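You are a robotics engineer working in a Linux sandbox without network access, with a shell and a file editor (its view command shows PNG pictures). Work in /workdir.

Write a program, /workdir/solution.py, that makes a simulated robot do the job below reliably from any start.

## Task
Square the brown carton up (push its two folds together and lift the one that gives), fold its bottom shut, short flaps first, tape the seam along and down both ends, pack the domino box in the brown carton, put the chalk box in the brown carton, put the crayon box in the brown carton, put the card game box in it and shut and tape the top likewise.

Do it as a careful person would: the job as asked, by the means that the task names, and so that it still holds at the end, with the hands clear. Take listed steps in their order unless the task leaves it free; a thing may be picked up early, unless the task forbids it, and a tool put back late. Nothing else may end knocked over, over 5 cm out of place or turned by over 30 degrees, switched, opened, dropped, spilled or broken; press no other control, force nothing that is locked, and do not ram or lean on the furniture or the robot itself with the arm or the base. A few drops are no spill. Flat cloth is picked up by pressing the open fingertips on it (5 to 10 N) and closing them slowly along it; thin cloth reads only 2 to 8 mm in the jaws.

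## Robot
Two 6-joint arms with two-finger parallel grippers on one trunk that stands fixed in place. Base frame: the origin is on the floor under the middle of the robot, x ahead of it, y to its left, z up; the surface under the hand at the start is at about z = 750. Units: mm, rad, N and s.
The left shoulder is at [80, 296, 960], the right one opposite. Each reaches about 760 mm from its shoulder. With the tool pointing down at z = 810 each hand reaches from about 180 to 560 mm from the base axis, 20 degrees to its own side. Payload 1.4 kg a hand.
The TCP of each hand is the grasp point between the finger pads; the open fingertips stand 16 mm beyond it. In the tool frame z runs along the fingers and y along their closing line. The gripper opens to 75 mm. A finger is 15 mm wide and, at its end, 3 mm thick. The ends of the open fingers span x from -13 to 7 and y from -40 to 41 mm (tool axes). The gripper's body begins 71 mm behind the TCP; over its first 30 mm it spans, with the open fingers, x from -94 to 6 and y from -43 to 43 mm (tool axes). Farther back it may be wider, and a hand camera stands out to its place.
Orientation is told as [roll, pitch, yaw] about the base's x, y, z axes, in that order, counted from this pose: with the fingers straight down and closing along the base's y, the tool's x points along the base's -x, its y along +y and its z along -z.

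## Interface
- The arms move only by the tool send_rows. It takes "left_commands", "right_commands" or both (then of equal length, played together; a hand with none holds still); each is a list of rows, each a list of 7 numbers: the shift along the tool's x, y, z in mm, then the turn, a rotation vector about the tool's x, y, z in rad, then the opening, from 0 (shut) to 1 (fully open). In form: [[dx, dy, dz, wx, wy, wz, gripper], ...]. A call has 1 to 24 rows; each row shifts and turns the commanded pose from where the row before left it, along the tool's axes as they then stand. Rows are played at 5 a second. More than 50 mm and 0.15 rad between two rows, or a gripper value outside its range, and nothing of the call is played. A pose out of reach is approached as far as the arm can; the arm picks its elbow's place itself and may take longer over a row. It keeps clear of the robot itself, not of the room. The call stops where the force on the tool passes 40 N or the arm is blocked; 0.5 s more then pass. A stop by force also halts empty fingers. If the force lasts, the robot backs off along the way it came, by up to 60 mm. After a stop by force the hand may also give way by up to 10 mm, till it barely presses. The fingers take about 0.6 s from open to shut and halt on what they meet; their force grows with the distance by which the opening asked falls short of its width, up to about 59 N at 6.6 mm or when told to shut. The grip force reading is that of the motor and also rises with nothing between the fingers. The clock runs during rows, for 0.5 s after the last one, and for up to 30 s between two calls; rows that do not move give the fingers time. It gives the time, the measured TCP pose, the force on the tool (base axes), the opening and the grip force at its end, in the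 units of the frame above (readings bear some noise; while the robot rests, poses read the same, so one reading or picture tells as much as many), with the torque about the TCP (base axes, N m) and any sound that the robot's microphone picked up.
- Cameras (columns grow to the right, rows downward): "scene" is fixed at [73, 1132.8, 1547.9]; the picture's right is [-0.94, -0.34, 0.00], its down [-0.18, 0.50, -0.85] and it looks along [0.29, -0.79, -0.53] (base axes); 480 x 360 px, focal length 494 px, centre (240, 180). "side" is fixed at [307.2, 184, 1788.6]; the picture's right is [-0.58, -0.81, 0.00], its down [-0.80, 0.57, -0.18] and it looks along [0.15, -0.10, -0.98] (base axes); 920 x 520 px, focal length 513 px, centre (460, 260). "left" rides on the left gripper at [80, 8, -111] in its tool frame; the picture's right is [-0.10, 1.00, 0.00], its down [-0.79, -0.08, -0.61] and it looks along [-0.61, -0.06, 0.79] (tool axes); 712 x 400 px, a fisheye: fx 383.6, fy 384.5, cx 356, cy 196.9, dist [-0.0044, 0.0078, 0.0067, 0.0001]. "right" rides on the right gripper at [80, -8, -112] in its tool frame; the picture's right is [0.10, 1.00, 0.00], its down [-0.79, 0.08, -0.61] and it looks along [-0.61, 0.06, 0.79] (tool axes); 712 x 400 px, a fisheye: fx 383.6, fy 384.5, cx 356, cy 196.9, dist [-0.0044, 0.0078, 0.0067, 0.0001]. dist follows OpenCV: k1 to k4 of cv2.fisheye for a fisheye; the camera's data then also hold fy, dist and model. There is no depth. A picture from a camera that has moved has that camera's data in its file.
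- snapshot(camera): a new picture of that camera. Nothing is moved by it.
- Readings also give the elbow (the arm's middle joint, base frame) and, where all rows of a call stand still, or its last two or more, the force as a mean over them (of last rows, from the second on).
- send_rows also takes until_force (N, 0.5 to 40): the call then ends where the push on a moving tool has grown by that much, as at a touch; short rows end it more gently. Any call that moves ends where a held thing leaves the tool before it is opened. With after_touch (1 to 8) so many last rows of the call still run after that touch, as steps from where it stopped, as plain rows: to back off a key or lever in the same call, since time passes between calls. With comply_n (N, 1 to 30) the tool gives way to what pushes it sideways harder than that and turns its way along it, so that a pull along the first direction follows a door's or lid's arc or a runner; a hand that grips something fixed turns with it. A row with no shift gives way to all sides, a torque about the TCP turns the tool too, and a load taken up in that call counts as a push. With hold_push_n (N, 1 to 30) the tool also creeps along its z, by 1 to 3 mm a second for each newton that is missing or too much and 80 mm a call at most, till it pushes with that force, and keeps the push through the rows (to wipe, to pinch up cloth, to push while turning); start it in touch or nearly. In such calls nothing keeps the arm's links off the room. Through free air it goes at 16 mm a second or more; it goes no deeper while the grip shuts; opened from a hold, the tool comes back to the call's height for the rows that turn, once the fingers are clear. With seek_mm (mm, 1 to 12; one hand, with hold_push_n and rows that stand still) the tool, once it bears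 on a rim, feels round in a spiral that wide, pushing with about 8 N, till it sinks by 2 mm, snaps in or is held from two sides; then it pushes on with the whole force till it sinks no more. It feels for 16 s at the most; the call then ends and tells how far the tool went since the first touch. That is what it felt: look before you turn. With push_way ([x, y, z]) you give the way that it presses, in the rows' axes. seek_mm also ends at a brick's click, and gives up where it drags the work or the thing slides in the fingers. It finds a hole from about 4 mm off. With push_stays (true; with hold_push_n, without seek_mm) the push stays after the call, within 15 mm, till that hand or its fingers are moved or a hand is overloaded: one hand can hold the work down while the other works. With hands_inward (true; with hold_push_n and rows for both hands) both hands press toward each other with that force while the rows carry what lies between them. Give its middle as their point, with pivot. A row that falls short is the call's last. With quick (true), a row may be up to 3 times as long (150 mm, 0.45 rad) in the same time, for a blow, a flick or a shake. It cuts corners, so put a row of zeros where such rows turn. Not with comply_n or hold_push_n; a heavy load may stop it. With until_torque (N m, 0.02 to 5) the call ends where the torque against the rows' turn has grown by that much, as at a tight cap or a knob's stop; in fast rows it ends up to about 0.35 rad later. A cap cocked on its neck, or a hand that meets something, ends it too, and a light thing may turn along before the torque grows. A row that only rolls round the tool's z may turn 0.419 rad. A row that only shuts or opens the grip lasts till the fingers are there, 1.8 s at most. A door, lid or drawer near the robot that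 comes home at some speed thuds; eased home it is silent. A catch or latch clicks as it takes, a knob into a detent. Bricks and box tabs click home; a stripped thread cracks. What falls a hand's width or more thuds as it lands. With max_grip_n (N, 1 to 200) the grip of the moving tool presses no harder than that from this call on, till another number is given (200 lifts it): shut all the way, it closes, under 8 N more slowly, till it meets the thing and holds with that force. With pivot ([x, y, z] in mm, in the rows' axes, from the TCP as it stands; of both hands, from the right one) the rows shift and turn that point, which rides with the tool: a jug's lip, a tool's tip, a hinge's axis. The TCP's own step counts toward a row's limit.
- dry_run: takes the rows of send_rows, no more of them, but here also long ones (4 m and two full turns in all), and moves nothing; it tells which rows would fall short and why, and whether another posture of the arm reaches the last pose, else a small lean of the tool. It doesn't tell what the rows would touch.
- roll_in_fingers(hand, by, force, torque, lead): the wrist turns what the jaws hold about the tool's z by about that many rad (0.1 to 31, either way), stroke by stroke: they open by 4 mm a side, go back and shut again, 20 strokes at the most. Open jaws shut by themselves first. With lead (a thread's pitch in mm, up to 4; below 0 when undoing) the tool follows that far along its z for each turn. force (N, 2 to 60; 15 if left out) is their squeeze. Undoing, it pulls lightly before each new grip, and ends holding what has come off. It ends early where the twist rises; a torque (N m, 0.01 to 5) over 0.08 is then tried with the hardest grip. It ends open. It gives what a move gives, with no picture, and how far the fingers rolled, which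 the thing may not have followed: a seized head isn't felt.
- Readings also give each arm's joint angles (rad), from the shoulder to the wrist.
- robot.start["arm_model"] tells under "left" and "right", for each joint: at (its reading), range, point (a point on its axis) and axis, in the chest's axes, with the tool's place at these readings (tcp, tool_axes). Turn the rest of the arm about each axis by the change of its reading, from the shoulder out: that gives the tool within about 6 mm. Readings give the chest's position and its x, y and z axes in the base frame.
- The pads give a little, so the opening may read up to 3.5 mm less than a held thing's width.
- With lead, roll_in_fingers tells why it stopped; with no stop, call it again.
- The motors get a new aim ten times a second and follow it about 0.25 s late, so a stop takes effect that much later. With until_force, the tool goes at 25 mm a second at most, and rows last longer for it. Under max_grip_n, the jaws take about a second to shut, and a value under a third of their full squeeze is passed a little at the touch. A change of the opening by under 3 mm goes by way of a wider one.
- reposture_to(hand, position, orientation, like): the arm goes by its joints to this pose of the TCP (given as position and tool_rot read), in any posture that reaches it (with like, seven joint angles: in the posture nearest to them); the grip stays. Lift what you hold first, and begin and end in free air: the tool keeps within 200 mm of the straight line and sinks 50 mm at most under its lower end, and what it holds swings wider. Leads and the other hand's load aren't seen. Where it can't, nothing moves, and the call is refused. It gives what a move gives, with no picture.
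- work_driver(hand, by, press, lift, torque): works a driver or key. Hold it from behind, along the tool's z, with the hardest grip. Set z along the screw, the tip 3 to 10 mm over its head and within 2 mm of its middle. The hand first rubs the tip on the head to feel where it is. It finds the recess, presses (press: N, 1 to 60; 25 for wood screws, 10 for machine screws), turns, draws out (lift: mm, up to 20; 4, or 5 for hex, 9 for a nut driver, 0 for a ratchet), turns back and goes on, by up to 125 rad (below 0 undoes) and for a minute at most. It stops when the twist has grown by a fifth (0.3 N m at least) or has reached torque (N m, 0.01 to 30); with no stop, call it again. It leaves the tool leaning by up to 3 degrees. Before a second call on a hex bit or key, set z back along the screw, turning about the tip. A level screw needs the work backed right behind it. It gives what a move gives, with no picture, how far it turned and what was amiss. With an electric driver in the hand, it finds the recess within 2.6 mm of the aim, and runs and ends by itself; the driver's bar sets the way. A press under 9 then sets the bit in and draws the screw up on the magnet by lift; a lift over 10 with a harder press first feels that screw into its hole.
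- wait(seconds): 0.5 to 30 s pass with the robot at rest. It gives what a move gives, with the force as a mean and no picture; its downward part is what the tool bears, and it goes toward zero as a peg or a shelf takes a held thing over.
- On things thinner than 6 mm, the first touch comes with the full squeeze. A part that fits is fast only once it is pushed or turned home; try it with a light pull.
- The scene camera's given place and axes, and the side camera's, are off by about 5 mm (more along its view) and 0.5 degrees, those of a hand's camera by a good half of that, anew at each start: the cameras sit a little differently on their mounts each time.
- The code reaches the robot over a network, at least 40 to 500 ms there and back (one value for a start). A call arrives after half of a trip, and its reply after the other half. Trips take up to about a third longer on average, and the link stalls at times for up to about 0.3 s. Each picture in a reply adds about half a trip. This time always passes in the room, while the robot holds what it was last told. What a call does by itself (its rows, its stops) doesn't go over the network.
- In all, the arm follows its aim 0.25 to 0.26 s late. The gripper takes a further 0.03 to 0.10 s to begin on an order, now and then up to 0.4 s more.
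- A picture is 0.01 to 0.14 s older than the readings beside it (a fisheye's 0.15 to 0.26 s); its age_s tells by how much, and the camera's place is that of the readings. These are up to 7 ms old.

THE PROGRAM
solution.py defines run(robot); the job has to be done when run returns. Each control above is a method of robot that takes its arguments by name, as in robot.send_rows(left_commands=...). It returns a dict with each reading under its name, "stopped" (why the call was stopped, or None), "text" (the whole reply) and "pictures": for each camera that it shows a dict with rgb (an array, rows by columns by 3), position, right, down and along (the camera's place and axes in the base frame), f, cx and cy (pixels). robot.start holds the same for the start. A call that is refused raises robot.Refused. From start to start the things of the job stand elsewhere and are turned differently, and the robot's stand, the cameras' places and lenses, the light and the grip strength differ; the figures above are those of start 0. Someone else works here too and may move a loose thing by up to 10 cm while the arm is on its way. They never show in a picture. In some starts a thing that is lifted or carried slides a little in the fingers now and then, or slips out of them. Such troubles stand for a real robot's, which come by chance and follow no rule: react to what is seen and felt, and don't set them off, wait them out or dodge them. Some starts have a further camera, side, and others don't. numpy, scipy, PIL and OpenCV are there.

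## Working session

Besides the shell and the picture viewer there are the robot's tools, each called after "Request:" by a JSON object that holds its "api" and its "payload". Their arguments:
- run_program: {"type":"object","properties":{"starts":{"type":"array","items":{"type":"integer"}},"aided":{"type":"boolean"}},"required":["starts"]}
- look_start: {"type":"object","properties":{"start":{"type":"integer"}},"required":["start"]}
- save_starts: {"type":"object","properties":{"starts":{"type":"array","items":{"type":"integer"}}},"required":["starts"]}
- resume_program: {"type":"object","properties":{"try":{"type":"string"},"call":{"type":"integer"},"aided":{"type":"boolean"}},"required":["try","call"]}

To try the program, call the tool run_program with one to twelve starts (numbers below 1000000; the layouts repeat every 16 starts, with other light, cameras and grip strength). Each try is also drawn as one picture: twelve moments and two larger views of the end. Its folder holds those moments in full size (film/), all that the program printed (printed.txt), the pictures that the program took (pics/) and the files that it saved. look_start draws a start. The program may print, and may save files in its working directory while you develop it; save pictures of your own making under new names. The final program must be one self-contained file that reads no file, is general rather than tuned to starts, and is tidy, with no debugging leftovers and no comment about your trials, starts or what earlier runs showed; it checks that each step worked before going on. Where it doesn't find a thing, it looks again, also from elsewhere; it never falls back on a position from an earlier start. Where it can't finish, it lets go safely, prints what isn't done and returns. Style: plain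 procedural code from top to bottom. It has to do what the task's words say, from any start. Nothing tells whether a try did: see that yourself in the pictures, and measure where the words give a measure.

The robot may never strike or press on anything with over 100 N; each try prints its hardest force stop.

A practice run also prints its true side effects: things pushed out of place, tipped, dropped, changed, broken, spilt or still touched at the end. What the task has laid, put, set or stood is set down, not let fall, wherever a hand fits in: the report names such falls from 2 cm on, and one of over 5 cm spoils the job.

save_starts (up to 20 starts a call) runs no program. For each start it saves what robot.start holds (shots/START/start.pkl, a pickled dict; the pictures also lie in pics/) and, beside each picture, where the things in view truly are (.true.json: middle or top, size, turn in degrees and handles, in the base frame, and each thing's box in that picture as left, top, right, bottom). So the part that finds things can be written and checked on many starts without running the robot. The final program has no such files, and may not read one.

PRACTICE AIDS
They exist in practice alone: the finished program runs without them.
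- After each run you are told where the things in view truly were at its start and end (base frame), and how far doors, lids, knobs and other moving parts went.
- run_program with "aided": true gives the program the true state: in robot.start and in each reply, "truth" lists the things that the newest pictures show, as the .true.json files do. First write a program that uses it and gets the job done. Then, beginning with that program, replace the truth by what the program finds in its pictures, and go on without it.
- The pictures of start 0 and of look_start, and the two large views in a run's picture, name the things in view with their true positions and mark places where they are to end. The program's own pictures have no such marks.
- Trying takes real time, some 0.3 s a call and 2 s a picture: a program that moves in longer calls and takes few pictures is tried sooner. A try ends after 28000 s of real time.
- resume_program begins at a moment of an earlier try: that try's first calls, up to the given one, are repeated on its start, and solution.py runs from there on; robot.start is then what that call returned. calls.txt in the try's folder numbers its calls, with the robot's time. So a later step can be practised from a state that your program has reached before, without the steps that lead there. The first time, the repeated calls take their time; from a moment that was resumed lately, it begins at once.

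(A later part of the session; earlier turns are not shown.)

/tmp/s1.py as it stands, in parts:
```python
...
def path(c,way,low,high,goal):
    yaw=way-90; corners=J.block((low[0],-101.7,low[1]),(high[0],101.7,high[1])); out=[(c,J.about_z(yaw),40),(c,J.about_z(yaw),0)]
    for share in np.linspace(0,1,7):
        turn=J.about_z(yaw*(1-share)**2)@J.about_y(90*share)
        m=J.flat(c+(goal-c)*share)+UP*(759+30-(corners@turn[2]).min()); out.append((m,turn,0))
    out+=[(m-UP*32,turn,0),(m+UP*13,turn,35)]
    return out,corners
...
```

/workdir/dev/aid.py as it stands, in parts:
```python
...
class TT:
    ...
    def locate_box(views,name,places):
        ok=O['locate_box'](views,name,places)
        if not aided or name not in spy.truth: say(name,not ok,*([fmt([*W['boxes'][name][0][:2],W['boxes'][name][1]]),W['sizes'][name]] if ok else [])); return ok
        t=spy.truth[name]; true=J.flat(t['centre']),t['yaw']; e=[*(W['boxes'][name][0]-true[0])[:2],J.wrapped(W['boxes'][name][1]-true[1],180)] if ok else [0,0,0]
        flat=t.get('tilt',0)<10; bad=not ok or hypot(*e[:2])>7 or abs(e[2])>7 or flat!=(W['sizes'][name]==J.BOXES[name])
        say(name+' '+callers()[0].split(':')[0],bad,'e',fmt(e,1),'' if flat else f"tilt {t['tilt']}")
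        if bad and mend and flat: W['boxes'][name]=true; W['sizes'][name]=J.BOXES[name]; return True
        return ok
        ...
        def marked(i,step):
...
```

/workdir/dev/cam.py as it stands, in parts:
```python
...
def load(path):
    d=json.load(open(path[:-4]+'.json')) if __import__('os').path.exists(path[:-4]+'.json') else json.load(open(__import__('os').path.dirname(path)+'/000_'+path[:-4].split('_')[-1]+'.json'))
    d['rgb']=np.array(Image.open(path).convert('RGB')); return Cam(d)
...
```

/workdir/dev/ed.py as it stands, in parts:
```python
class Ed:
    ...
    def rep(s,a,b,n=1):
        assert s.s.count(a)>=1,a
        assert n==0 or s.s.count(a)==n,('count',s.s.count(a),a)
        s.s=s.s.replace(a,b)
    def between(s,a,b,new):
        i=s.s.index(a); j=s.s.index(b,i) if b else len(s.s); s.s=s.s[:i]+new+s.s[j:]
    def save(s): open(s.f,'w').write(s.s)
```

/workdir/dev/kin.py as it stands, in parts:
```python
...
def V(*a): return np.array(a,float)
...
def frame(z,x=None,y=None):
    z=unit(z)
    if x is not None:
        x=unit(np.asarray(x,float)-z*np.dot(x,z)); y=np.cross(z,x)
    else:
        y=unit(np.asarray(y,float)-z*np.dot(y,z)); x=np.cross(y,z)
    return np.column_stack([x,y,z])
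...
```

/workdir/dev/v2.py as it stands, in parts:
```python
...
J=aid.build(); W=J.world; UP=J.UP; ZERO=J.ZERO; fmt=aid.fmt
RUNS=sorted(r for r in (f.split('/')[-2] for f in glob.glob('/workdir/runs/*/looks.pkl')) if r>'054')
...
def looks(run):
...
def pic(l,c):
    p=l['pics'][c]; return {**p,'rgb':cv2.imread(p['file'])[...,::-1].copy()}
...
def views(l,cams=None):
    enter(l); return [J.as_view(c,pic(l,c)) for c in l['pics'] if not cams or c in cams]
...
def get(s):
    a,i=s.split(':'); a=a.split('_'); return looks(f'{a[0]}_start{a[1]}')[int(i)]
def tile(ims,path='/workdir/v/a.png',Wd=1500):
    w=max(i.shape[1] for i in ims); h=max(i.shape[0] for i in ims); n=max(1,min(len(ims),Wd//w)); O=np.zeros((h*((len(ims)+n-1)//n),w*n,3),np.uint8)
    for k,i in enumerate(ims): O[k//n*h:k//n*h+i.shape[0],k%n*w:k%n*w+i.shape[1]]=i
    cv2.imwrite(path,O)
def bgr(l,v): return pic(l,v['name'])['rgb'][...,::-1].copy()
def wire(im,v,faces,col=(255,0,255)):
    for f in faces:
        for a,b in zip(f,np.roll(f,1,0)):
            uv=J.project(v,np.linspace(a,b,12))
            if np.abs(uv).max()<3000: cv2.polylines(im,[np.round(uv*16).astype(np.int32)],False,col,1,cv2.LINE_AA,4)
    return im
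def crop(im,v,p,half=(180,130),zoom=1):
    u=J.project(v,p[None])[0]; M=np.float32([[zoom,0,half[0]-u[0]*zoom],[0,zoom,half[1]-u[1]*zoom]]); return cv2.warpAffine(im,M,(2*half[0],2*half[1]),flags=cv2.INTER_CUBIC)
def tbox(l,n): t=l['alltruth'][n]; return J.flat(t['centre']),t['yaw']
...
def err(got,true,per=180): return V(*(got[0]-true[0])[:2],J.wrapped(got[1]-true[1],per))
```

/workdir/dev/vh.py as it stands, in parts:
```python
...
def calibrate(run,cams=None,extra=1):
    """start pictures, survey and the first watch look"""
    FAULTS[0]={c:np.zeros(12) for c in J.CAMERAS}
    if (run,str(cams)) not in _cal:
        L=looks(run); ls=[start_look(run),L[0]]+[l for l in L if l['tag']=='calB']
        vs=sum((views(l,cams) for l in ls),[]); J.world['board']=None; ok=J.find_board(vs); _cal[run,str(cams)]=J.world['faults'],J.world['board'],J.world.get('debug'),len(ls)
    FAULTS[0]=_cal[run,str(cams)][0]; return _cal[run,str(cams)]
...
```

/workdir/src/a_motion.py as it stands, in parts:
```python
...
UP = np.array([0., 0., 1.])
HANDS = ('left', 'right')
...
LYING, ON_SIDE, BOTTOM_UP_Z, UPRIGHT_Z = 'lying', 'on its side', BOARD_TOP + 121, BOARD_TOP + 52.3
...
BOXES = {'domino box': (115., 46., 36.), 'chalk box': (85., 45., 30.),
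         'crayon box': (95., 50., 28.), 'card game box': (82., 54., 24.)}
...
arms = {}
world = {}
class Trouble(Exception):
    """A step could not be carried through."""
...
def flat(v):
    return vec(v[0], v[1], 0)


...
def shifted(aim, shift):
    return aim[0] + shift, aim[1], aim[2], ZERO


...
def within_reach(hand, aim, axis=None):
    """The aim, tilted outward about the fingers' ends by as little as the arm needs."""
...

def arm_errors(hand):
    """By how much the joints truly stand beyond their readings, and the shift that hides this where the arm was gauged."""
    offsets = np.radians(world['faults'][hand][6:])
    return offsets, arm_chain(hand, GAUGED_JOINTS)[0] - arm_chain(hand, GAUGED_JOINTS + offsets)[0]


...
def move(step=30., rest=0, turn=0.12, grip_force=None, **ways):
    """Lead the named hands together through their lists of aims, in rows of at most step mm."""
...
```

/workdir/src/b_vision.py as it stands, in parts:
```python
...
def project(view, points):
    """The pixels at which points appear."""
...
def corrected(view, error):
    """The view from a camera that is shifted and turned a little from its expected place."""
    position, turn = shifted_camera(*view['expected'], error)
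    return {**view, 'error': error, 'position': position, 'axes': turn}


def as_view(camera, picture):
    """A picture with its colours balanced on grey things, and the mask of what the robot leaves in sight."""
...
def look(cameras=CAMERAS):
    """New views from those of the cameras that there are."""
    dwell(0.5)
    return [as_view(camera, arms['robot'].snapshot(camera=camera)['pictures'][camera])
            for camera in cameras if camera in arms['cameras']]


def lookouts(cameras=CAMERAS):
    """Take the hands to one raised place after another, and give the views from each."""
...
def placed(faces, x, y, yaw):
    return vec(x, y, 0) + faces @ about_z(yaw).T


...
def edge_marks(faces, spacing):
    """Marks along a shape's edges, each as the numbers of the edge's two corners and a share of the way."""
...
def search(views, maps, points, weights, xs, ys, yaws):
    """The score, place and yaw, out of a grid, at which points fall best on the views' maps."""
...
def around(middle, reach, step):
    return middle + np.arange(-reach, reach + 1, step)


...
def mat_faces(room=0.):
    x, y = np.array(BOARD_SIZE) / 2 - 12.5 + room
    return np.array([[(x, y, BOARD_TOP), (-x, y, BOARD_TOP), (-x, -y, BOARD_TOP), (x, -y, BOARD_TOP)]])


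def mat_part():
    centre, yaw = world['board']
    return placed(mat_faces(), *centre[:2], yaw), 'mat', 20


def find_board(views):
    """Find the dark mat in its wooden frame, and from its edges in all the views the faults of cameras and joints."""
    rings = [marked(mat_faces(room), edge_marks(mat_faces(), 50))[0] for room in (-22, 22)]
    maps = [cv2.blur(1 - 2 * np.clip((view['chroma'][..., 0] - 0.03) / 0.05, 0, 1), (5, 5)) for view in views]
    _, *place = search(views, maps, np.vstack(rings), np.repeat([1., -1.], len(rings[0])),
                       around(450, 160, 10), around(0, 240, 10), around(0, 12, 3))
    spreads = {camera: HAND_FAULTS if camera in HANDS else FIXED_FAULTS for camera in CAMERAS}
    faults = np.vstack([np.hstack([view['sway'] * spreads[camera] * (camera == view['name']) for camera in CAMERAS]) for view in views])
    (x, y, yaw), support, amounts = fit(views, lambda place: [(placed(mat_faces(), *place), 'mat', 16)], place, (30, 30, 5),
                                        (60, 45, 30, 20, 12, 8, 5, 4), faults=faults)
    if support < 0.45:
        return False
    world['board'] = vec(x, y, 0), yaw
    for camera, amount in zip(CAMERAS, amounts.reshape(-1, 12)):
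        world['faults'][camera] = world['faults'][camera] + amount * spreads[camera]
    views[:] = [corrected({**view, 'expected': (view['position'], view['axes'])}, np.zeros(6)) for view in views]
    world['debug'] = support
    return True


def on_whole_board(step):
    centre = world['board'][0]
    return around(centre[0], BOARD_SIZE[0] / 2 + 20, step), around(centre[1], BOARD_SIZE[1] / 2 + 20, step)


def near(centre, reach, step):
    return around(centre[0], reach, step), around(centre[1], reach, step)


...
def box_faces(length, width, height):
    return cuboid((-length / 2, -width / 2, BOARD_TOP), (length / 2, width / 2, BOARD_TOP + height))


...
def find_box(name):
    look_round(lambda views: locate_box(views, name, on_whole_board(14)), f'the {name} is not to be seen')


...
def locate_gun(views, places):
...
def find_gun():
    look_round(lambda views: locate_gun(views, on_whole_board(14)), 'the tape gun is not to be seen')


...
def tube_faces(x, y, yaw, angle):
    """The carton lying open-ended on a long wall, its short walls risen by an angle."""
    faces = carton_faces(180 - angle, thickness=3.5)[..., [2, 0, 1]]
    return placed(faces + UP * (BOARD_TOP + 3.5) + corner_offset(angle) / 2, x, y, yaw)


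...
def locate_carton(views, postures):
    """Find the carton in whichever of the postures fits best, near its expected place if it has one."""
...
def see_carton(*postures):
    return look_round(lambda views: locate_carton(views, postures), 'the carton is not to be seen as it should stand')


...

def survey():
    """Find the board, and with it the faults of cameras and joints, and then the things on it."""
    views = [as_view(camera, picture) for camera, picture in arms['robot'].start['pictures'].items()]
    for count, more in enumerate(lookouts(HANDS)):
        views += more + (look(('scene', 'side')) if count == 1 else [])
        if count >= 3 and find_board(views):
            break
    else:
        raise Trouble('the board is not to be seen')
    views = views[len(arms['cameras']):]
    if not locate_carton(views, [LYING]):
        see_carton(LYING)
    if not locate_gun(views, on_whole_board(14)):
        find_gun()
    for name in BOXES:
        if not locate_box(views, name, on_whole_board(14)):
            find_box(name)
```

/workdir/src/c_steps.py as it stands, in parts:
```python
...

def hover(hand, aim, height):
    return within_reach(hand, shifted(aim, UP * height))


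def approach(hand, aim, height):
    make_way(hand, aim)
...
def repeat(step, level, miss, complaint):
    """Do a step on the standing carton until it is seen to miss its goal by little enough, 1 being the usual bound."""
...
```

```bash
cd /workdir; cut -c1-150 runs/067_start128/vis.txt | sed -n 1,85p | sed 's/ cpu.*//' | awk '{print}' | cut -c1-120
```

```text
4 c19 ok board 479.1 95.6 0.1 0.0 -0.1 0.0 1.8 -1.1 -1.4 | -0.2 0.0 0.1 1.1 -0.5 2.6 | 0.92
4 c19 ok carton lying e 0.6 3.0 -0.2 -0.8  ((0.62),[(0.63)])
4 c19 ok gun e -0.0 -0.5 -0.1 ((4.32),(0.84))
4 c19 ok domino box survey e -0.6 0.9 0.3  ((5.97),[(0.87),(0.52)])
4 c19 ok chalk box survey e -0.1 -0.3 0.2  ((6.80),[(0.96),(0.24)])
4 c19 ok crayon box survey e -0.3 0.0 -0.1  ((6.40),[(0.87),(0.34)])
4 c19 ok card game box survey e 0.3 -0.2 0.4  ((4.16),[(0.80),(0.17)])
5 c26 ok chalk box see_box e 1.3 -1.6 0.1  ((1.46),[(0.56),(0.20)])
6 c32 ok chalk box see_box e 2.7 -1.3 0.1  ((1.52),[(0.61),(0.2)])
7 c48 FAIL chalk box find_box e -1.0 12.6 0.8  ((0.99),[(0.80),(0.30)])
8 c54 ok crayon box see_box e 0.4 0.2 -0.8  ((2.18),[(0.67),(0.20)])
9 c60 ok crayon box see_box e 0.4 0.8 -0.4  ((1.90),[(0.64),(0.23)])
10 c74 FAIL crayon box find_box e -0.1 10.3 -0.2  ((2.00),[(0.67),(0.35)])
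11 c80 ok card game box see_box e -0.4 5.9 0.6  ((1.77),[(0.71),(0.13)])
12 c86 ok card game box see_box e -0.2 5.5 0.9  ((1.70),[(0.79),(0.21)])
13 c102 ok card game box find_box e -0.7 -1.2 -0.2  ((2.55),[(0.68),(0.13)])
14 c108 ok card game box see_box e -0.7 0.1 -0.1  ((2.02),[(0.59),(0.12)])
15 c114 ok card game box see_box e 0.1 1.0 0.1  ((1.77),[(0.66),(0.17)])
16 c128 ok card game box find_box e -0.7 -0.6 -0.4  ((2.34),[(0.66),(0.15)])
17 c135 ok tube_stays True ((0.54),[(480.05),(167.79),(-0.27),(2.04)])
18 c147 ok carton lying e 0.6 1.9 -0.0 -1.1  ((0.58),[(0.59),(0.58),(0.28),(0.22),(0.25),(0.58),(0.54),(0.21),(0.22),(0.
19 c154 FAIL card game box see_box e 0.0 0.0 0.0  ((1.42),[(0.42),(0.12)])
20 c159 FAIL card game box see_box e -0.6 12.1 2.7  ((1.04),[(0.65),(0.17)])
21 c167 ok card game box see_box e 0.9 -3.0 0.3  ((1.47),[(0.70),(0.13)])
22 c172 ok card game box see_box e 0.2 0.2 -0.6  ((1.26),[(0.59),(0.15)])
23 c180 ok card game box see_box e 0.7 3.7 -2.4  ((1.40),[(0.51),(0.22)])
24 c186 ok card game box see_box e 1.9 -1.4 -0.5  ((1.51),[(0.79),(0.17)])
25 c201 ok card game box find_box e -0.7 0.1 -0.0  ((3.69),[(0.72),(0.25)])
26 c208 ok tube_stays True ((0.55),[(421.45),(107.52),(0.00),(2.24)])
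27 c222 ok carton lying e -0.1 3.5 -0.3 -0.7  ((0.67),[(0.21),(0.64),(0.64),(0.64),(0.29),(0.26),(0.67),(0.64),(0.64),(0
28 c238 ok carton lying e -0.1 1.0 -0.3 0.3  ((0.74),[(0.26),(0.22),(0.28),(0.28),(0.7),(0.11),(0.14),(0.17),(0.74),(0.6
29 c250 ok carton 880.0 e -1.2 1.2 0.1 flaps 3 -3 -1 -0 true 1 0 0 0 ((0.67),[(0.68),(0.68),(0.18),(0.16),(0.21),(0.19),
30 c262 ok carton 880.0 e -0.6 0.7 0.0 flaps 2 90 -1 91 true 1 88 0 86 ((0.64),[(0.65),(0.65)])
31 c274 ok carton 880.0 e -0.9 0.9 -0.1 flaps 2 85 -2 87 true 1 88 -0 86 ((0.72),[(0.72),(0.72)])
32 c291 ok carton 880.0 e -1.5 2.5 0.1 flaps 51 88 54 87 true 53 88 53 88 ((0.79),[(0.79),(0.78)])
33 c297 ok gun e 0.5 -0.4 0.2 ((1.07),(0.72))
34 c305 ok handle_stays True 0.85
35 c319 ok gun e -0.6 0.2 0.9 ((1.72),(0.69))
36 c326 ok handle_stays True 1.00
37 c339 FAIL roller -7 true -1.3 0.55
38 c382 ok carton 880.0 e -0.1 2.5 -1.0 flaps 90 90 90 90 true 90 90 90 90 ((0.57),[(0.54),(0.54),(0.55),(0.54),(0.32),(
39 c386 ok is_taped True [(1.0),(1.0),(1.0)]
40 c396 ok carton 880.0 e 0.2 0.9 0.1 flaps 90 90 90 90 true 90 90 90 90 ((0.60),[(0.61),(0.61)])
41 c408 ok carton on its side e 1.3 -1.0 -0.1  ((0.57),[(0.58),(0.58),(0.17),(0.31)])
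42 c420 ok carton 811.3 e -1.4 0.2 -0.4 flaps 1 -2 -0 -0 true 1 1 1 0 ((0.73),[(0.74),(0.74),(0.32),(0.33)])
43 c426 ok domino box see_box e -0.8 0.7 0.4  ((2.35),[(0.74),(0.33)])
44 c431 FAIL domino box see_box e -0.9 11.6 0.3  ((1.55),[(0.66),(0.46)])
45 c436 FAIL domino box see_box e -0.5 12.0 -0.1  ((1.78),[(0.73),(0.38)])
46 c443 FAIL domino box see_box e -1.6 12.7 -0.1  ((2.05),[(0.74),(0.46)])
47 c449 ok domino box see_box e -1.2 1.4 0.1  ((1.73),[(0.79),(0.45)])
48 c456 ok domino box see_box e -1.2 0.2 -0.0  ((1.74),[(0.78),(0.46)])
49 c477 ok is_packed True 0.09
50 c482 ok carton 811.3 e -1.6 -0.1 -0.1 flaps 1 -2 -0 -3 true 1 -1 1 0 ((0.72),[(0.74),(0.74)])
51 c488 FAIL chalk box see_box e -1.5 13.1 -0.1  ((1.81),[(0.80),(0.23)])
52 c494 ok chalk box see_box e -0.5 0.4 0.3  ((1.80),[(0.74),(0.20)])
53 c499 FAIL chalk box see_box e -1.1 12.6 -0.2  ((1.85),[(0.70),(0.21)])
54 c505 ok chalk box see_box e -0.6 0.3 0.3  ((1.82),[(0.76),(0.14)])
55 c510 FAIL chalk box see_box e -0.8 13.1 0.7  ((1.68),[(0.74),(0.18)])
56 c517 FAIL chalk box see_box e -1.4 13.1 -0.3  ((1.81),[(0.80),(0.24)])
57 c523 ok chalk box see_box e -0.5 0.2 0.2  ((1.81),[(0.76),(0.18)])
58 c529 FAIL chalk box see_box e -1.1 12.6 -0.2  ((1.84),[(0.71),(0.22)])
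59 c534 ok chalk box see_box e -0.5 0.4 0.2  ((1.78),[(0.75),(0.13)])
60 c539 FAIL chalk box see_box e -1.6 13.2 -0.4  ((1.84),[(0.8),(0.23)])
61 c546 FAIL chalk box see_box e -0.7 13.2 0.8  ((1.67),[(0.75),(0.15)])
62 c552 FAIL chalk box see_box e -0.9 12.8 0.5  ((1.80),[(0.69),(0.14)])
63 c570 ok is_packed True 0.08
64 c575 ok carton 811.3 e -1.9 0.3 -0.0 flaps 2 -2 -3 -3 true -1 -1 1 0 ((0.71),[(0.72),(0.71)])
65 c581 FAIL crayon box see_box e -1.2 7.8 -0.1  ((2.01),[(0.85),(0.17)])
66 c587 ok crayon box see_box e -1.5 -0.9 0.2  ((1.45),[(0.72),(0.24)])
67 c592 ok crayon box see_box e -1.4 -1.0 0.3  ((1.41),[(0.68),(0.13)])
68 c608 ok is_packed True 0.04
69 c613 ok carton 811.3 e -2.0 -0.1 -0.0 flaps 2 -2 -3 -3 true -1 -1 1 0 ((0.69),[(0.7),(0.71)])
70 c619 ok card game box see_box e 2.1 5.0 0.2  ((2.19),[(0.67),(0.08)])
71 c625 ok card game box see_box e 0.3 1.2 -0.2  ((1.70),[(0.60),(0.16)])
72 c643 ok is_packed True 0.07
73 c648 ok carton 811.3 e -1.8 0.3 -0.2 flaps 2 -2 -3 -2 true -1 -1 1 0 ((0.72),[(0.73),(0.72)])
74 c661 ok carton 811.3 e -1.9 2.0 -0.0 flaps 3 90 -3 87 true -1 83 1 86 ((0.71),[(0.71),(0.72)])
75 c673 ok carton 811.3 e -0.1 0.1 -0.3 flaps 2 87 -2 85 true 0 83 1 86 ((0.73),[(0.72),(0.72)])
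76 c690 ok carton 811.3 e -1.1 2.4 -0.2 flaps 52 87 54 87 true 53 88 53 88 ((0.80),[(0.79),(0.79)])
77 c696 ok gun e -0.7 -1.0 0.2 ((1.99),(0.71))
78 c703 ok handle_stays True 0.98
79 c716 ok roller -9 true -4.7 0.65
80 c759 ok carton 811.3 e -1.5 3.3 0.4 flaps 90 90 90 90 true 90 90 90 90 ((0.50),[(0.51),(0.51),(0.5),(0.48),(0.22),(0.
81 c763 ok is_taped True [(1.0),(1.0),(1.0)]
82 c769 ok gun e -1.0 -1.0 0.6 ((1.97),(0.71))
```

```bash
cd /workdir; cat dev/v2.py
```

```text
"""vision harness for runs from 053 on"""
import sys,pickle,glob,copy,time,os
sys.path.insert(0,'/workdir/dev')
import numpy as np,cv2,aid,lay,steps,lib
from kin import *
J=aid.build(); W=J.world; UP=J.UP; ZERO=J.ZERO; fmt=aid.fmt
RUNS=sorted(r for r in (f.split('/')[-2] for f in glob.glob('/workdir/runs/*/looks.pkl')) if r>'054')
_c={}
def looks(run):
    if run not in _c:
        _c[run]=pickle.load(open(f'/workdir/runs/{run}/looks.pkl','rb'))
        files=sorted((f for f in glob.glob(f'/workdir/runs/{run}/pics/*.png') if not f.split('/')[-1].startswith('000_')),key=lambda f:int(f.split('/')[-1].split('_')[0]))
        for i,l in enumerate(_c[run]):
            l['run']=run; l['i']=i
            for c,p in l['pics'].items():
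                p['file']=files.pop(0) if files else None
                assert p['file'] is None or p['file'].endswith(c+'.png'),(run,i,c,p['file'])
    return _c[run]
def pic(l,c):
    p=l['pics'][c]; return {**p,'rgb':cv2.imread(p['file'])[...,::-1].copy()}
def enter(l):
    J.arms.update(reply=l['reply'],held=l['held'],load={'left':None,'right':None},cameras=list(l['pics'])); W.clear(); W.update(copy.deepcopy(l['world']))
def views(l,cams=None):
    enter(l); return [J.as_view(c,pic(l,c)) for c in l['pics'] if not cams or c in cams]
def each(tag,runs=None):
    for run in runs or RUNS:
        for l in looks(run):
            if l['tag'].startswith(tag) or ('<'+tag) in l['tag']: yield l
def nm(l): return f"{l['run'][:3]}_{l['run'].split('start')[1]}:{l['i']}"
def get(s):
    a,i=s.split(':'); a=a.split('_'); return looks(f'{a[0]}_start{a[1]}')[int(i)]
def tile(ims,path='/workdir/v/a.png',Wd=1500):
    w=max(i.shape[1] for i in ims); h=max(i.shape[0] for i in ims); n=max(1,min(len(ims),Wd//w)); O=np.zeros((h*((len(ims)+n-1)//n),w*n,3),np.uint8)
    for k,i in enumerate(ims): O[k//n*h:k//n*h+i.shape[0],k%n*w:k%n*w+i.shape[1]]=i
    cv2.imwrite(path,O)
def bgr(l,v): return pic(l,v['name'])['rgb'][...,::-1].copy()
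def wire(im,v,faces,col=(255,0,255)):
    for f in faces:
        for a,b in zip(f,np.roll(f,1,0)):
            uv=J.project(v,np.linspace(a,b,12))
            if np.abs(uv).max()<3000: cv2.polylines(im,[np.round(uv*16).astype(np.int32)],False,col,1,cv2.LINE_AA,4)
    return im
def crop(im,v,p,half=(180,130),zoom=1):
    u=J.project(v,p[None])[0]; M=np.float32([[zoom,0,half[0]-u[0]*zoom],[0,zoom,half[1]-u[1]*zoom]]); return cv2.warpAffine(im,M,(2*half[0],2*half[1]),flags=cv2.INTER_CUBIC)
def tbox(l,n): t=l['alltruth'][n]; return J.flat(t['centre']),t['yaw']
def tcarton(l): return aid.true_carton(J,l['truth'],l['alltruth'])
def err(got,true,per=180): return V(*(got[0]-true[0])[:2],J.wrapped(got[1]-true[1],per))
```

```bash
cd /workdir; cat > /tmp/t4.py <<'E'
import sys; sys.path.insert(0,'/workdir/dev')
from v2 import *
np.set_printoptions(precision=1,suppress=True,linewidth=200)
l=get('067_128:51'); vs=views(l); name='chalk box'
print({c:W['faults'][c][:6] for c in J.CAMERAS})
fit=J.fit; out=[]
def f(views,*a,**k):
    r=fit(views,*a,**k); out.append((r,list(views))); print(a[1],'->',r[0],r[1],[(v['name'],v['error']) for v in views]); return r
J.fit=f
J.locate_box(vs,name,J.near(W['boxes'][name][0],110,12)); t=tbox(l,name); print(t,W['boxes'][name])
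ims=[]
for v0,v in zip(vs,out[0][1]):
    im=bgr(l,v); z=4 if v['name'] in('scene','side') else 2
    big=cv2.resize(im,None,fx=z,fy=z,interpolation=cv2.INTER_CUBIC)
    def sc(v): return {**v,'focal':v['focal']*z,'centre':(v['centre']+0.5)*z-0.5}
    wire(big,sc(v0),J.placed(J.box_faces(*J.BOXES[name]),*t[0][:2],t[1]),(0,255,255))
    wire(big,sc(v),J.placed(J.box_faces(*J.BOXES[name]),*out[0][0][0]),(255,0,255))
    wire(big,sc(v),J.mat_part()[0],(255,0,255)); wire(big,sc(v0),J.mat_part()[0],(0,255,255))
    ims.append(crop(big,sc(v),t[0]+UP*770,(240,200)))
tile(ims)
E
python3 /tmp/t4.py
```

```text
{'left': array([-0.4, -0.8,  0.2,  0. ,  0. ,  0. ]), 'right': array([-0.3,  0.6,  1.1, -0.1, -0.1,  0. ]), 'scene': array([-0. , -1.2, -1.2,  0.4, -0.1,  0. ]), 'side': array([-0.3, -0.6, -0.9,  0.2, -0.1,  0.1])}
[np.float64(321.9525645371575), np.float64(327.60339099900676), 90] -> [323.5 324.1  89.9] 0.8062015503875969 [('left', array([-0.9, -0.1,  0.4,  0. , -0.1,  0. ])), ('scene', array([ 0. , -0. ,  0.1, -0. , -0. , -0. ])), ('side', array([ 0.,  0., -0.,  0., -0., -0.]))]
[np.float64(321.9525645371575), np.float64(327.60339099900676), 90] -> [324.1 324.9  77.2] 0.35714285714285715 [('left', array([-0.3, -0.1,  0.5,  0. , -0.1,  0. ])), ('scene', array([-0. ,  0. ,  0.1, -0. , -0. , -0. ])), ('side', array([-0.,  0.,  0.,  0., -0., -0.]))]
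(array([325., 311.,   0.]), -90.0) (array([323.5, 324.1,   0. ]), np.float64(89.8532089929016))
```

View /workdir/v/a.png

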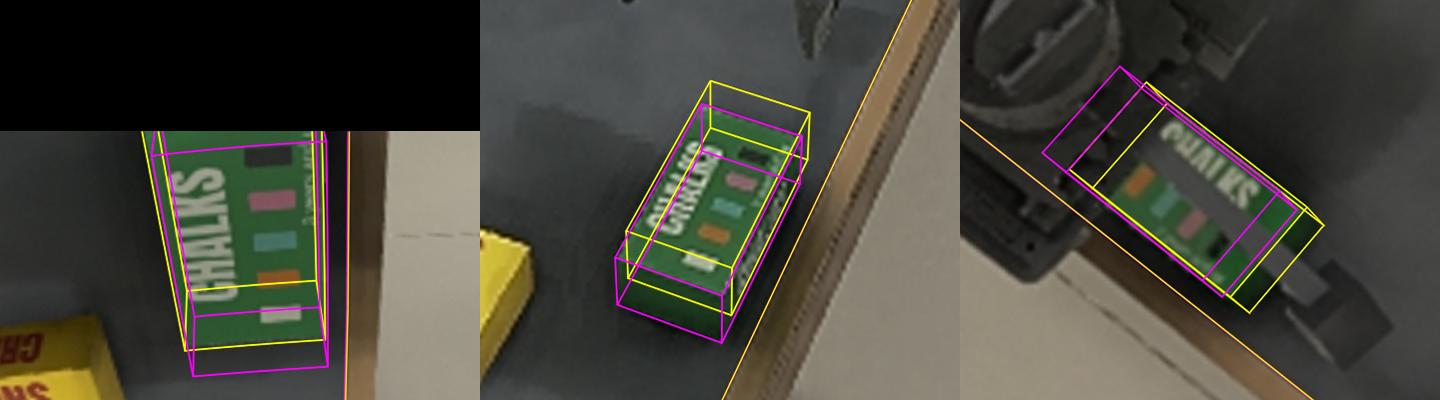

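```bash
cd /workdir; cat > /tmp/t4.py <<'E'
import sys; sys.path.insert(0,'/workdir/dev')
from v2 import *
np.set_printoptions(precision=1,suppress=True,linewidth=200)
ims=[]
for s in ('067_128:7','067_143:11'):
    l=get(s); v=views(l,['scene'])[0]; im=bgr(l,v); z=3
    big=cv2.resize(im,None,fx=z,fy=z,interpolation=cv2.INTER_CUBIC)
    sc={**v,'focal':v['focal']*z,'centre':(v['centre']+0.5)*z-0.5}
    f=J.mat_part()[0]
    for p in J.project(sc,J.marked(f,J.edge_marks(f,16))[0]): cv2.circle(big,tuple(int(x) for x in p),1,(255,0,255),-1)
    ims.append(big[100:1000,50:1400][::1])
cv2.imwrite('v/a.png',ims[0]); cv2.imwrite('v/b.png',ims[1])
E
python3 /tmp/t4.py
```

```text
(no output)
```

View /workdir/v/a.png

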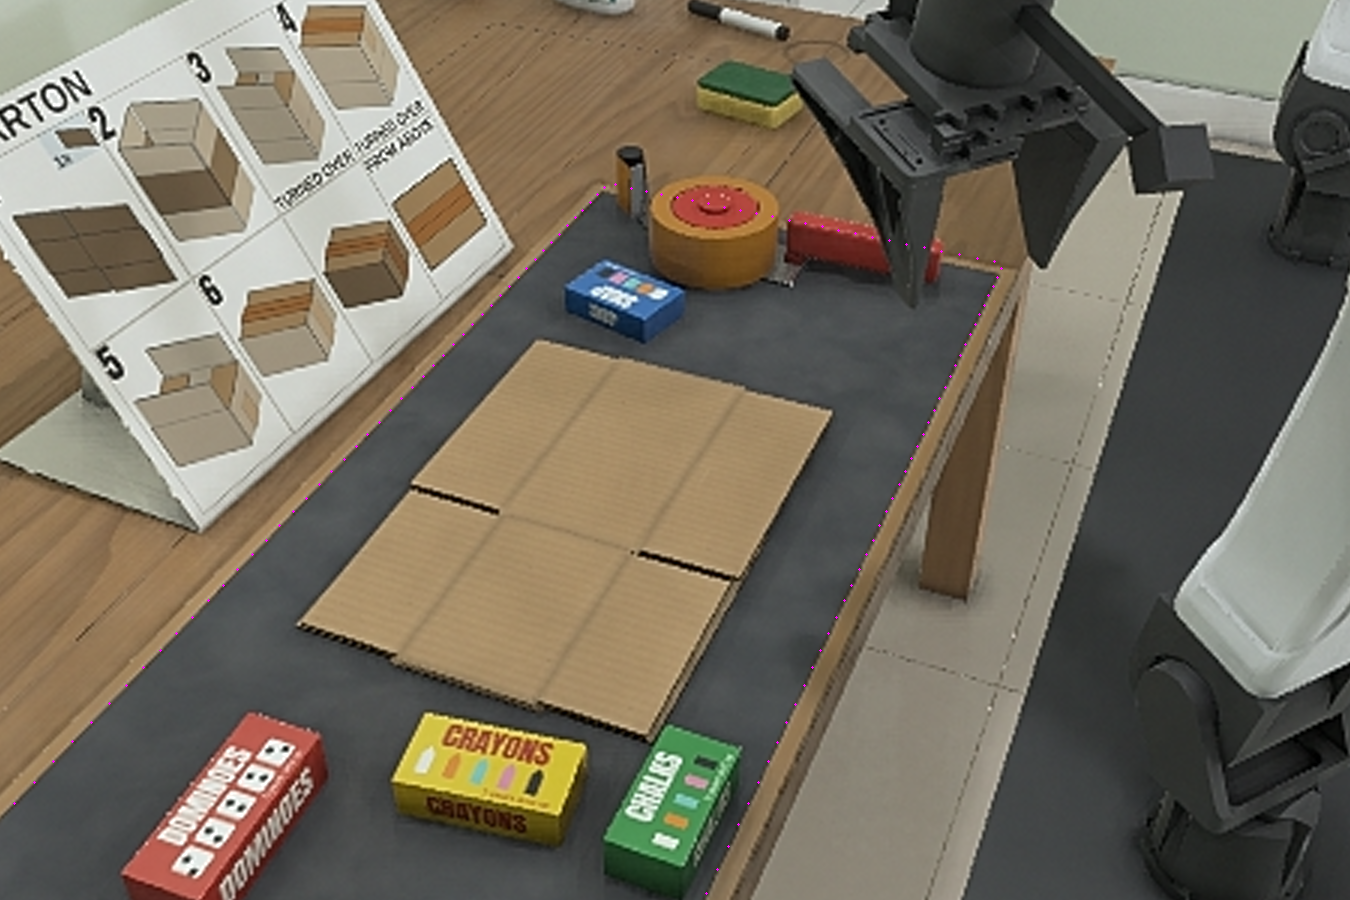

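```bash
cd /workdir; ls -t dev | head -30 | tr '\n' ' '; grep -l "find_board" dev/*.py; ls -d runs/0[56]*/looks.pkl | wc -l; cat runs/067_start128/pics/000_scene.json | head -c 600
```

```text
__pycache__ aid.py t_roll.py tstat.py tp.sh build.py w.py v2.py fk.sh fake2.py aid_v4.py t29.py t28.py t27.py t26.py t25.py t24.py t21.py t23.py t22.py vh.py t20.py t19.py t18.py t16_.py t17.py t16.py t15.py x1.py t14.py dev/aid.py
dev/t21.py
dev/t24.py
dev/t5.py
dev/t6.py
dev/vh.py
51
{"position": [125.2, 794.6, 1419.7], "right": [-0.9206, -0.3904, 0.0], "down": [-0.2413, 0.569, -0.7861], "along": [0.3069, -0.7237, -0.6181], "f": 494.5, "cx": 240.0, "cy": 180.0, "age_s": 0.088}
```

```bash
cd /workdir; cat dev/t24.py | head -50; cat dev/ed.py; nproc
```

```text
from vh import *
runs=sorted(r for r in RUNS if r.startswith('052'))
av=J.as_view
def variant(dfix,dhand,ins):
    def as_view(c,p):
        v=av(c,p); v['centre']=v['centre']+(dhand if c in J.HANDS else dfix); return v
    J.as_view=as_view
    def mat_faces(room=0.):
        x,y=np.array(J.BOARD_SIZE)/2-V(*ins)+room; return np.array([[(x,y,759),(-x,y,759),(-x,-y,759),(x,-y,759)]])
    J.mat_faces=mat_faces
    B=[];O=[];Z=[]
    for run in runs:
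        FAULTS[0]={c:np.zeros(12) for c in J.CAMERAS}
        L=[l for l in looks(run) if l['tag'] in('survey','calB','calE','calF')]
        vs=views(start_look(run))+sum((views(l) for l in L),[]); J.world.update(board=None,shape=J.NO_SHAPE,boxes={}); ok=J.find_board(vs)
        B.append([*(J.world['board'][0]-board(run))[:2],J.world['debug']*100]); fill(run,L[-1]); J.world['gun']=tgun(L[-1]); Z.append([J.world['faults'][c][2] for c in J.CAMERAS])
        for n in J.BOXES:
            t=tbox(L[-1],n)
            if J.locate_box(vs[4:],n,J.near(t[0],0,10)): O.append(err(J.world['boxes'][n],t))
    B=np.array(B);O=np.array(O); print(dfix,dhand,ins,'board',B.mean(0),B.std(0),'boxes',len(O),np.median(O,0),O.std(0),'z',np.mean(Z,0),flush=True)
variant(0,0,(12,15)); variant(0,0,(12.5,12.5)); variant(0,0,(12,18))
class Ed:
    def __init__(s,f): s.f='/workdir/'+f; s.s=open(s.f).read()
    def rep(s,a,b,n=1):
        assert s.s.count(a)>=1,a
        assert n==0 or s.s.count(a)==n,('count',s.s.count(a),a)
        s.s=s.s.replace(a,b)
    def between(s,a,b,new):
        i=s.s.index(a); j=s.s.index(b,i) if b else len(s.s); s.s=s.s[:i]+new+s.s[j:]
    def save(s): open(s.f,'w').write(s.s)
2
```

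```bash
cd /workdir; cp -r src src_v10; cat > /tmp/e1.py <<'E'
import sys; sys.path.insert(0,'/workdir/dev')
from ed import Ed
e=Ed('src/b_vision.py')
e.between('def find_board(views):','def on_whole_board','''def calibrate(views, parts, guess, spread, reaches):
    """Fit shapes that end with the mat, and with them the faults of cameras and joints; gives the numbers, or None."""
    spreads = {camera: HAND_FAULTS if camera in HANDS else FIXED_FAULTS for camera in CAMERAS}
    faults = np.vstack([np.hstack([view['sway'] * spreads[camera] * (camera == view['name']) for camera in CAMERAS]) for view in views])
    numbers, support, amounts = fit(views, parts, guess, spread, reaches, faults=faults)
    world['debug'] = support
    if support < 0.45:
        return None
    world['board'] = flat(numbers[-3:]), numbers[-1]
    for camera, amount in zip(CAMERAS, amounts.reshape(-1, 12)):
        world['faults'][camera] = world['faults'][camera] + amount * spreads[camera]
    views[:] = [corrected({**view, 'expected': (view['position'], view['axes'])}, np.zeros(6)) for view in views]
    return numbers


def find_board(views):
    """Find the dark mat in its wooden frame."""
    rings = [marked(mat_faces(room), edge_marks(mat_faces(), 50))[0] for room in (-22, 22)]
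    maps = [cv2.blur(1 - 2 * np.clip((view['chroma'][..., 0] - 0.03) / 0.05, 0, 1), (5, 5)) for view in views]
    _, *place = search(views, maps, np.vstack(rings), np.repeat([1., -1.], len(rings[0])),
                       around(450, 160, 10), around(0, 240, 10), around(0, 12, 3))
    return calibrate(views, lambda place: [(placed(mat_faces(), *place), 'mat', 16)], place, (30, 30, 5),
                     (60, 45, 30, 20, 12, 8, 5, 4)) is not None


''')
e.save()
E
python3 /tmp/e1.py; cat > dev/t_cal.py <<'E'
from v2 import *
import json
np.set_printoptions(precision=1,suppress=True,linewidth=200)
def start_views(run):
    m=pickle.load(open(f'/workdir/runs/{run}/marks.pkl','rb'))[0]
    J.arms.update(reply=m['reply'],held={h:[] for h in J.HANDS},load={h:None for h in J.HANDS}); W.clear(); W.update(copy.deepcopy(m['world']))
    out=[]
    for f in sorted(glob.glob(f'/workdir/runs/{run}/pics/000_*.json')):
        out.append(J.as_view(f[:-5].split('_')[-1],{**json.load(open(f)),'rgb':cv2.imread(f[:-4]+'png')[...,::-1].copy()}))
    return out
def judge(run,L):
    """error of each fixed camera alone on the boxes"""
    l=[x for x in L if 'scene' in x['pics']][0]; res={}; keep=copy.deepcopy(W)
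    for c in ('scene','side'):
        if c not in l['pics']: continue
        E=[]
        for n in J.BOXES:
            if n not in L[-1]['alltruth']: continue
            J.arms['reply']=l['reply']; t=tbox(L[-1],n); v=J.as_view(c,pic(l,c))
            if J.locate_box([v],n,J.near(t[0],0,10)): E.append(err(W['boxes'][n],t)[:2])
        res[c]=np.median(E,0) if E else V(np.nan,np.nan)
    W.clear(); W.update(keep); return res
def variant(which):
    def parts(x):
        P=[(J.tube_faces(*x[:4]),'cardboard',12)] if 'c' in which else []
        if 'b' in which: P+=[(J.placed(J.box_faces(*W['sizes'][n]),*p),n,8) for n,p in zip(J.BOXES,x[4:16].reshape(-1,3))]
        return P+[(J.placed(J.mat_faces(),*x[-3:]),'mat',16)]
    return parts
runs=[r for r in RUNS if r[:3] in sys.argv[1].split(',') and os.path.exists(f'/workdir/runs/{r}/marks.pkl') and looks(r)[0]['n']<6]
for run in runs:
    L=[l for l in looks(run) if l['tag'].startswith(('lookouts<survey','survey'))]
    vs=start_views(run); n0=len(vs); vs+=sum((views(l) for l in L),[]); J.find_board(vs); vs=vs[n0:]
    J.locate_carton(vs,[J.LYING]); J.locate_gun(vs,J.on_whole_board(14))
    for n in J.BOXES: J.locate_box(vs,n,J.on_whole_board(14))
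    s=f'{run[:3]}_{run[9:]:4}'; base=copy.deepcopy(W); tb=V(*lay.BOARD[int(run[9:])%16])
    for which in ('','c','cb'):
        W.clear(); W.update(copy.deepcopy(base)); t0=time.process_time()
        if which:
            g=[*W['tube'][0][:2],*W['tube'][1:]]; sp=[20,20,6,2]
            if 'b' in which:
                for n in J.BOXES: g+=[*W['boxes'][n][0][:2],W['boxes'][n][1]]; sp+=[20,20,10]
            J.calibrate(list(vs),variant(which),g+[*W['board'][0][:2],W['board'][1]],sp+[10,10,2],(20,14,9,6,4))
        dt=time.process_time()-t0; r=judge(run,L); s+=f" | {which} B{fmt(W['board'][0][:2]-tb)} "+' '.join(f'{c[:2]} {fmt(e)}' for c,e in r.items())+f' {dt:.0f}s'
    print(s,flush=True)
E
cd dev; (timeout 560 python3 t_cal.py 067 > /tmp/c1.txt 2>&1 &) ; timeout 560 python3 t_cal.py 058 > /tmp/c2.txt 2>&1; sleep 5; cat /tmp/c1.txt /tmp/c2.txt
```

```text
Traceback (most recent call last):
  File "/workdir/dev/t_cal.py", line 42, in <module>
    J.calibrate(list(vs),variant(which),g+[*W['board'][0][:2],W['board'][1]],sp+[10,10,2],(20,14,9,6,4))
    ~~~~~~~~~~~^^^^^^^^^^^^^^^^^^^^^^^^^^^^^^^^^^^^^^^^^^^^^^^^^^^^^^^^^^^^^^^^^^^^^^^^^^^^^^^^^^^^^^^^^
  File "b_vision.py", line 296, in calibrate
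  File "b_vision.py", line 235, in fit
  File "/workdir/dev/t_cal.py", line 26, in parts
    if 'b' in which: P+=[(J.placed(J.box_faces(*W['sizes'][n]),*p),n,8) for n,p in zip(J.BOXES,x[4:16].reshape(-1,3))]
                                                                                               ^^^^^^^^^^^^^^^
AttributeError: 'list' object has no attribute 'reshape'
Traceback (most recent call last):
  File "/workdir/dev/t_cal.py", line 42, in <module>
    J.calibrate(list(vs),variant(which),g+[*W['board'][0][:2],W['board'][1]],sp+[10,10,2],(20,14,9,6,4))
    ~~~~~~~~~~~^^^^^^^^^^^^^^^^^^^^^^^^^^^^^^^^^^^^^^^^^^^^^^^^^^^^^^^^^^^^^^^^^^^^^^^^^^^^^^^^^^^^^^^^^
  File "b_vision.py", line 296, in calibrate
  File "b_vision.py", line 235, in fit
  File "/workdir/dev/t_cal.py", line 26, in parts
    if 'b' in which: P+=[(J.placed(J.box_faces(*W['sizes'][n]),*p),n,8) for n,p in zip(J.BOXES,x[4:16].reshape(-1,3))]
                                                                                               ^^^^^^^^^^^^^^^
AttributeError: 'list' object has no attribute 'reshape'
```

```bash
cd /workdir/dev; sed -i 's/x\[4:16\].reshape(-1,3)/np.reshape(x[4:16],(-1,3))/' t_cal.py; (timeout 560 python3 t_cal.py 067 > /tmp/c1.txt 2>&1 &) ; timeout 560 python3 t_cal.py 058 > /tmp/c2.txt 2>&1; sleep 15; cat /tmp/c1.txt /tmp/c2.txt
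```

```text
067_128  |  B-1 -0 sc -1 13 si -0 0 0s | c B-1 -3 sc -1 8 si -1 -2 1s | cb B-1 -1 sc -1 2 si -1 -0 1s
067_129  |  B-4 1 sc -5 -1 si -3 6 0s | c B-2 -1 sc -3 -2 si -1 3 1s | cb B-2 -0 sc -3 -2 si -0 2 1s
067_130  |  B2 2 sc 1 1 si 2 1 0s | c B1 1 sc 1 0 si 1 1 1s | cb B1 1 sc 1 0 si 1 1 2s
067_131  |  B-0 -2 sc -1 -0 si -1 -3 0s | c B-0 -3 sc -1 -1 si -0 -4 1s | cb B0 -3 sc -1 -1 si -0 -3 2s
067_133  |  B1 -1 sc -0 -3 si 1 -1 0s | c B0 -1 sc -1 -3 si 1 -1 1s | cb B1 -1 sc -0 -2 si 2 -1 2s
067_134  |  B-1 -2 sc -1 -0 si -0 -3 0s | c B-0 -2 sc -1 -0 si 0 -3 1s | cb B0 -3 sc 0 -1 si 1 -3 2s
067_137  |  B-3 -1 sc -5 -0 si -3 -3 0s | c B-3 -1 sc -5 -0 si -2 -2 1s | cb B-2 -1 sc -4 0 si -2 -2 2s
067_140  |  B0 -0 sc 1 0 si 1 -0 0s | c B-0 0 sc 1 1 si 1 0 1s | cb B0 0 sc 1 0 si 1 0 1s
067_141  |  B-2 0 sc -0 -0 si -3 0 0s | c B-1 -0 sc 1 4 si -2 -0 2s | cb B-1 0 sc 1 0 si -1 0 1s
067_143  |  B-0 -3 sc -1 -3 si 1 -3 0s | c B-0 -2 sc -1 -2 si 1 -2 1s | cb B0 -2 sc -1 -2 si 1 -3 1s
058_101  |  B-2 -1 sc -1 -0 si -1 -0 0s | c B-2 -2 sc -1 -2 si -2 -1 1s | cb B-1 -1 sc 0 -2 si -1 -1 1s
058_103  |  B-1 -0 sc -3 -15 si -1 -0 0s | c B0 -0 sc -1 -6 si -0 2 1s | cb B0 -0 sc -1 -2 si 1 -0 2s
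058_104  |  B-0 0 sc 0 1 si 0 -1 0s | c B0 0 sc 1 -2 si 1 -1 2s | cb B0 0 sc 0 -0 si 1 -1 1s
058_105  |  B1 -1 sc 0 -2 si 2 -2 0s | c B0 -1 sc -1 -2 si 1 -2 2s | cb B1 -1 sc 0 -2 si 2 -2 2s
058_107  |  B-1 2 sc -2 3 si -1 2 0s | c B-1 1 sc -2 2 si 0 0 2s | cb B-0 1 sc -2 2 si 1 1 1s
058_108  |  B0 -2 sc 0 13 si 0 -2 0s | c B1 -0 sc 0 6 si 1 -1 1s | cb B1 0 sc 0 0 si 1 -0 3s
058_109  |  B-0 -0 sc -1 -0 si -1 -1 0s | c B1 -0 sc 0 -1 si 0 -0 1s | cb B1 -0 sc 0 -1 si 1 -1 2s
058_110  |  B-0 0 sc -0 1 si 0 -1 0s | c B0 0 sc 1 -1 si 1 -1 1s | cb B1 0 sc 1 -1 si 1 -1 2s
058_111  |  B0 -3 sc 1 -8 si 1 -5 0s | c B1 -2 sc 8 -15 si 1 -3 1s | cb B1 -2 sc 1 -4 si 1 -3 1s
058_99   |  B-1 -3 sc -3 -3 si -1 -4 0s | c B-1 -3 sc -3 -3 si -1 -4 1s | cb B-0 -2 sc -2 -2 si 0 -3 1s
```

```bash
cd /workdir; cat > /tmp/e1.py <<'E'
import sys; sys.path.insert(0,'/workdir/dev')
from ed import Ed
e=Ed('src/b_vision.py')
e.between('def survey():',None,'''def recalibrate(views):
    """Fit the boxes, the flat carton and the mat all at once: they pin the cameras down better than the mat alone."""
    def parts(numbers):
        *boxes, board = np.reshape(numbers[4:], (-1, 3))
        return ([(placed(box_faces(*world['sizes'][name]), *place), name, 8) for name, place in zip(BOXES, boxes)]
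                + [(tube_faces(*numbers[:4]), 'cardboard', 12), (placed(mat_faces(), *board), 'mat', 16)])

    places = [world['tube'], *(world['boxes'][name] for name in BOXES), world['board']]
    calibrate(views, parts, np.concatenate([[*centre[:2], *rest] for centre, *rest in places]),
              (20, 20, 6, 2) + (20, 20, 10) * len(BOXES) + (10, 10, 2), (20, 14, 9, 6, 4))


def locate_things(views):
    if not locate_carton(views, [LYING]):
        see_carton(LYING)
    if not locate_gun(views, on_whole_board(14)):
        find_gun()
    for name in BOXES:
        if not locate_box(views, name, on_whole_board(14)):
            find_box(name)


def survey():
    """Find the board and the things on it, and from them the faults of cameras and joints."""
    views = [as_view(camera, picture) for camera, picture in arms['robot'].start['pictures'].items()]
    move(**{hand: [hover(hand, aim, max(0., 1040 - aim[0][2]))] for hand, aim in arms['aim'].items()})
    for count, more in enumerate(lookouts(HANDS)):
        views += more + (look(('scene', 'side')) if count == 1 else [])
        if count >= 3 and find_board(views):
            break
    else:
        raise Trouble('the board is not to be seen')
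    views = views[len(arms['cameras']):]
    locate_things(views)
    recalibrate(views)
    locate_things(views)
''')
e.save()
e=Ed('src/c_steps.py')
e.rep('''def hover(hand, aim, height):
    return within_reach(hand, shifted(aim, UP * height))


''','')
e.save()
e=Ed('src/a_motion.py')
e.rep('''def arm_errors(hand):''','''def hover(hand, aim, height):
    return within_reach(hand, shifted(aim, UP * height))


def arm_errors(hand):''')
e.save()
E
python3 /tmp/e1.py; cat > /tmp/t4.py <<'E'
import sys; sys.path.insert(0,'/workdir/dev')
from v2 import *
np.set_printoptions(precision=1,suppress=True,linewidth=200)
ims=[]; fit=J.fit
for s in ('067_134:5','067_143:11','067_143:21'):
    l=get(s); vs=views(l); name='chalk box'; out=[]
    def f(views,*a,**k):
        r=fit(views,*a,**k); out.append((r,list(views))); return r
    J.fit=f
    J.locate_box(vs,name,J.near(W['boxes'][name][0],110,12)); t=tbox(l,name); print(t,W['boxes'][name],[(v['name'],v['error']) for v in out[0][1]])
    for v0,v in zip(vs,out[0][1]):
        im=bgr(l,v); z=4 if v['name'] in('scene','side') else 2
        big=cv2.resize(im,None,fx=z,fy=z,interpolation=cv2.INTER_CUBIC)
        def sc(v): return {**v,'focal':v['focal']*z,'centre':(v['centre']+0.5)*z-0.5}
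        wire(big,sc(v0),J.placed(J.box_faces(*J.BOXES[name]),*t[0][:2],t[1]),(0,255,255))
        wire(big,sc(v),J.placed(J.box_faces(*J.BOXES[name]),*out[0][0][0]),(255,0,255))
        ims.append(crop(big,sc(v),t[0]+UP*770,(240,150)))
    while len(ims)%3: ims.append(ims[-1]*0)
tile(ims)
E
python3 /tmp/t4.py
```

```text
(array([ 327., -137.,    0.]), 112.0) (array([ 329. , -145.6,    0. ]), np.float64(112.20966337901679)) [('left', array([ 1.1,  0.4, -0.8,  0.1,  0.1,  0.1])), ('scene', array([-0. ,  0.1,  0.1,  0. , -0. , -0. ])), ('side', array([-0.2, -0. ,  0.1, -0. ,  0. , -0. ]))]
(array([220.,  14.,   0.]), -97.0) (array([217.8,  22.4,   0. ]), np.float64(83.84201941997631)) [('right', array([ 1.3, -0. , -0.8, -0.1, -0.2, -0.1])), ('scene', array([-0. ,  0.1,  0.1,  0. ,  0. , -0. ])), ('side', array([ 0. ,  0.1,  0.1,  0. , -0. ,  0. ]))]
(array([220.,  14.,   0.]), -97.0) (array([217.3,  21.6,   0. ]), np.float64(85.00637645867728)) [('right', array([ 1. ,  0. , -0.7, -0. , -0.1, -0. ])), ('scene', array([-0. ,  0.1,  0.1,  0. ,  0. , -0. ])), ('side', array([-0. ,  0.1,  0.1,  0. , -0. ,  0. ]))]
```

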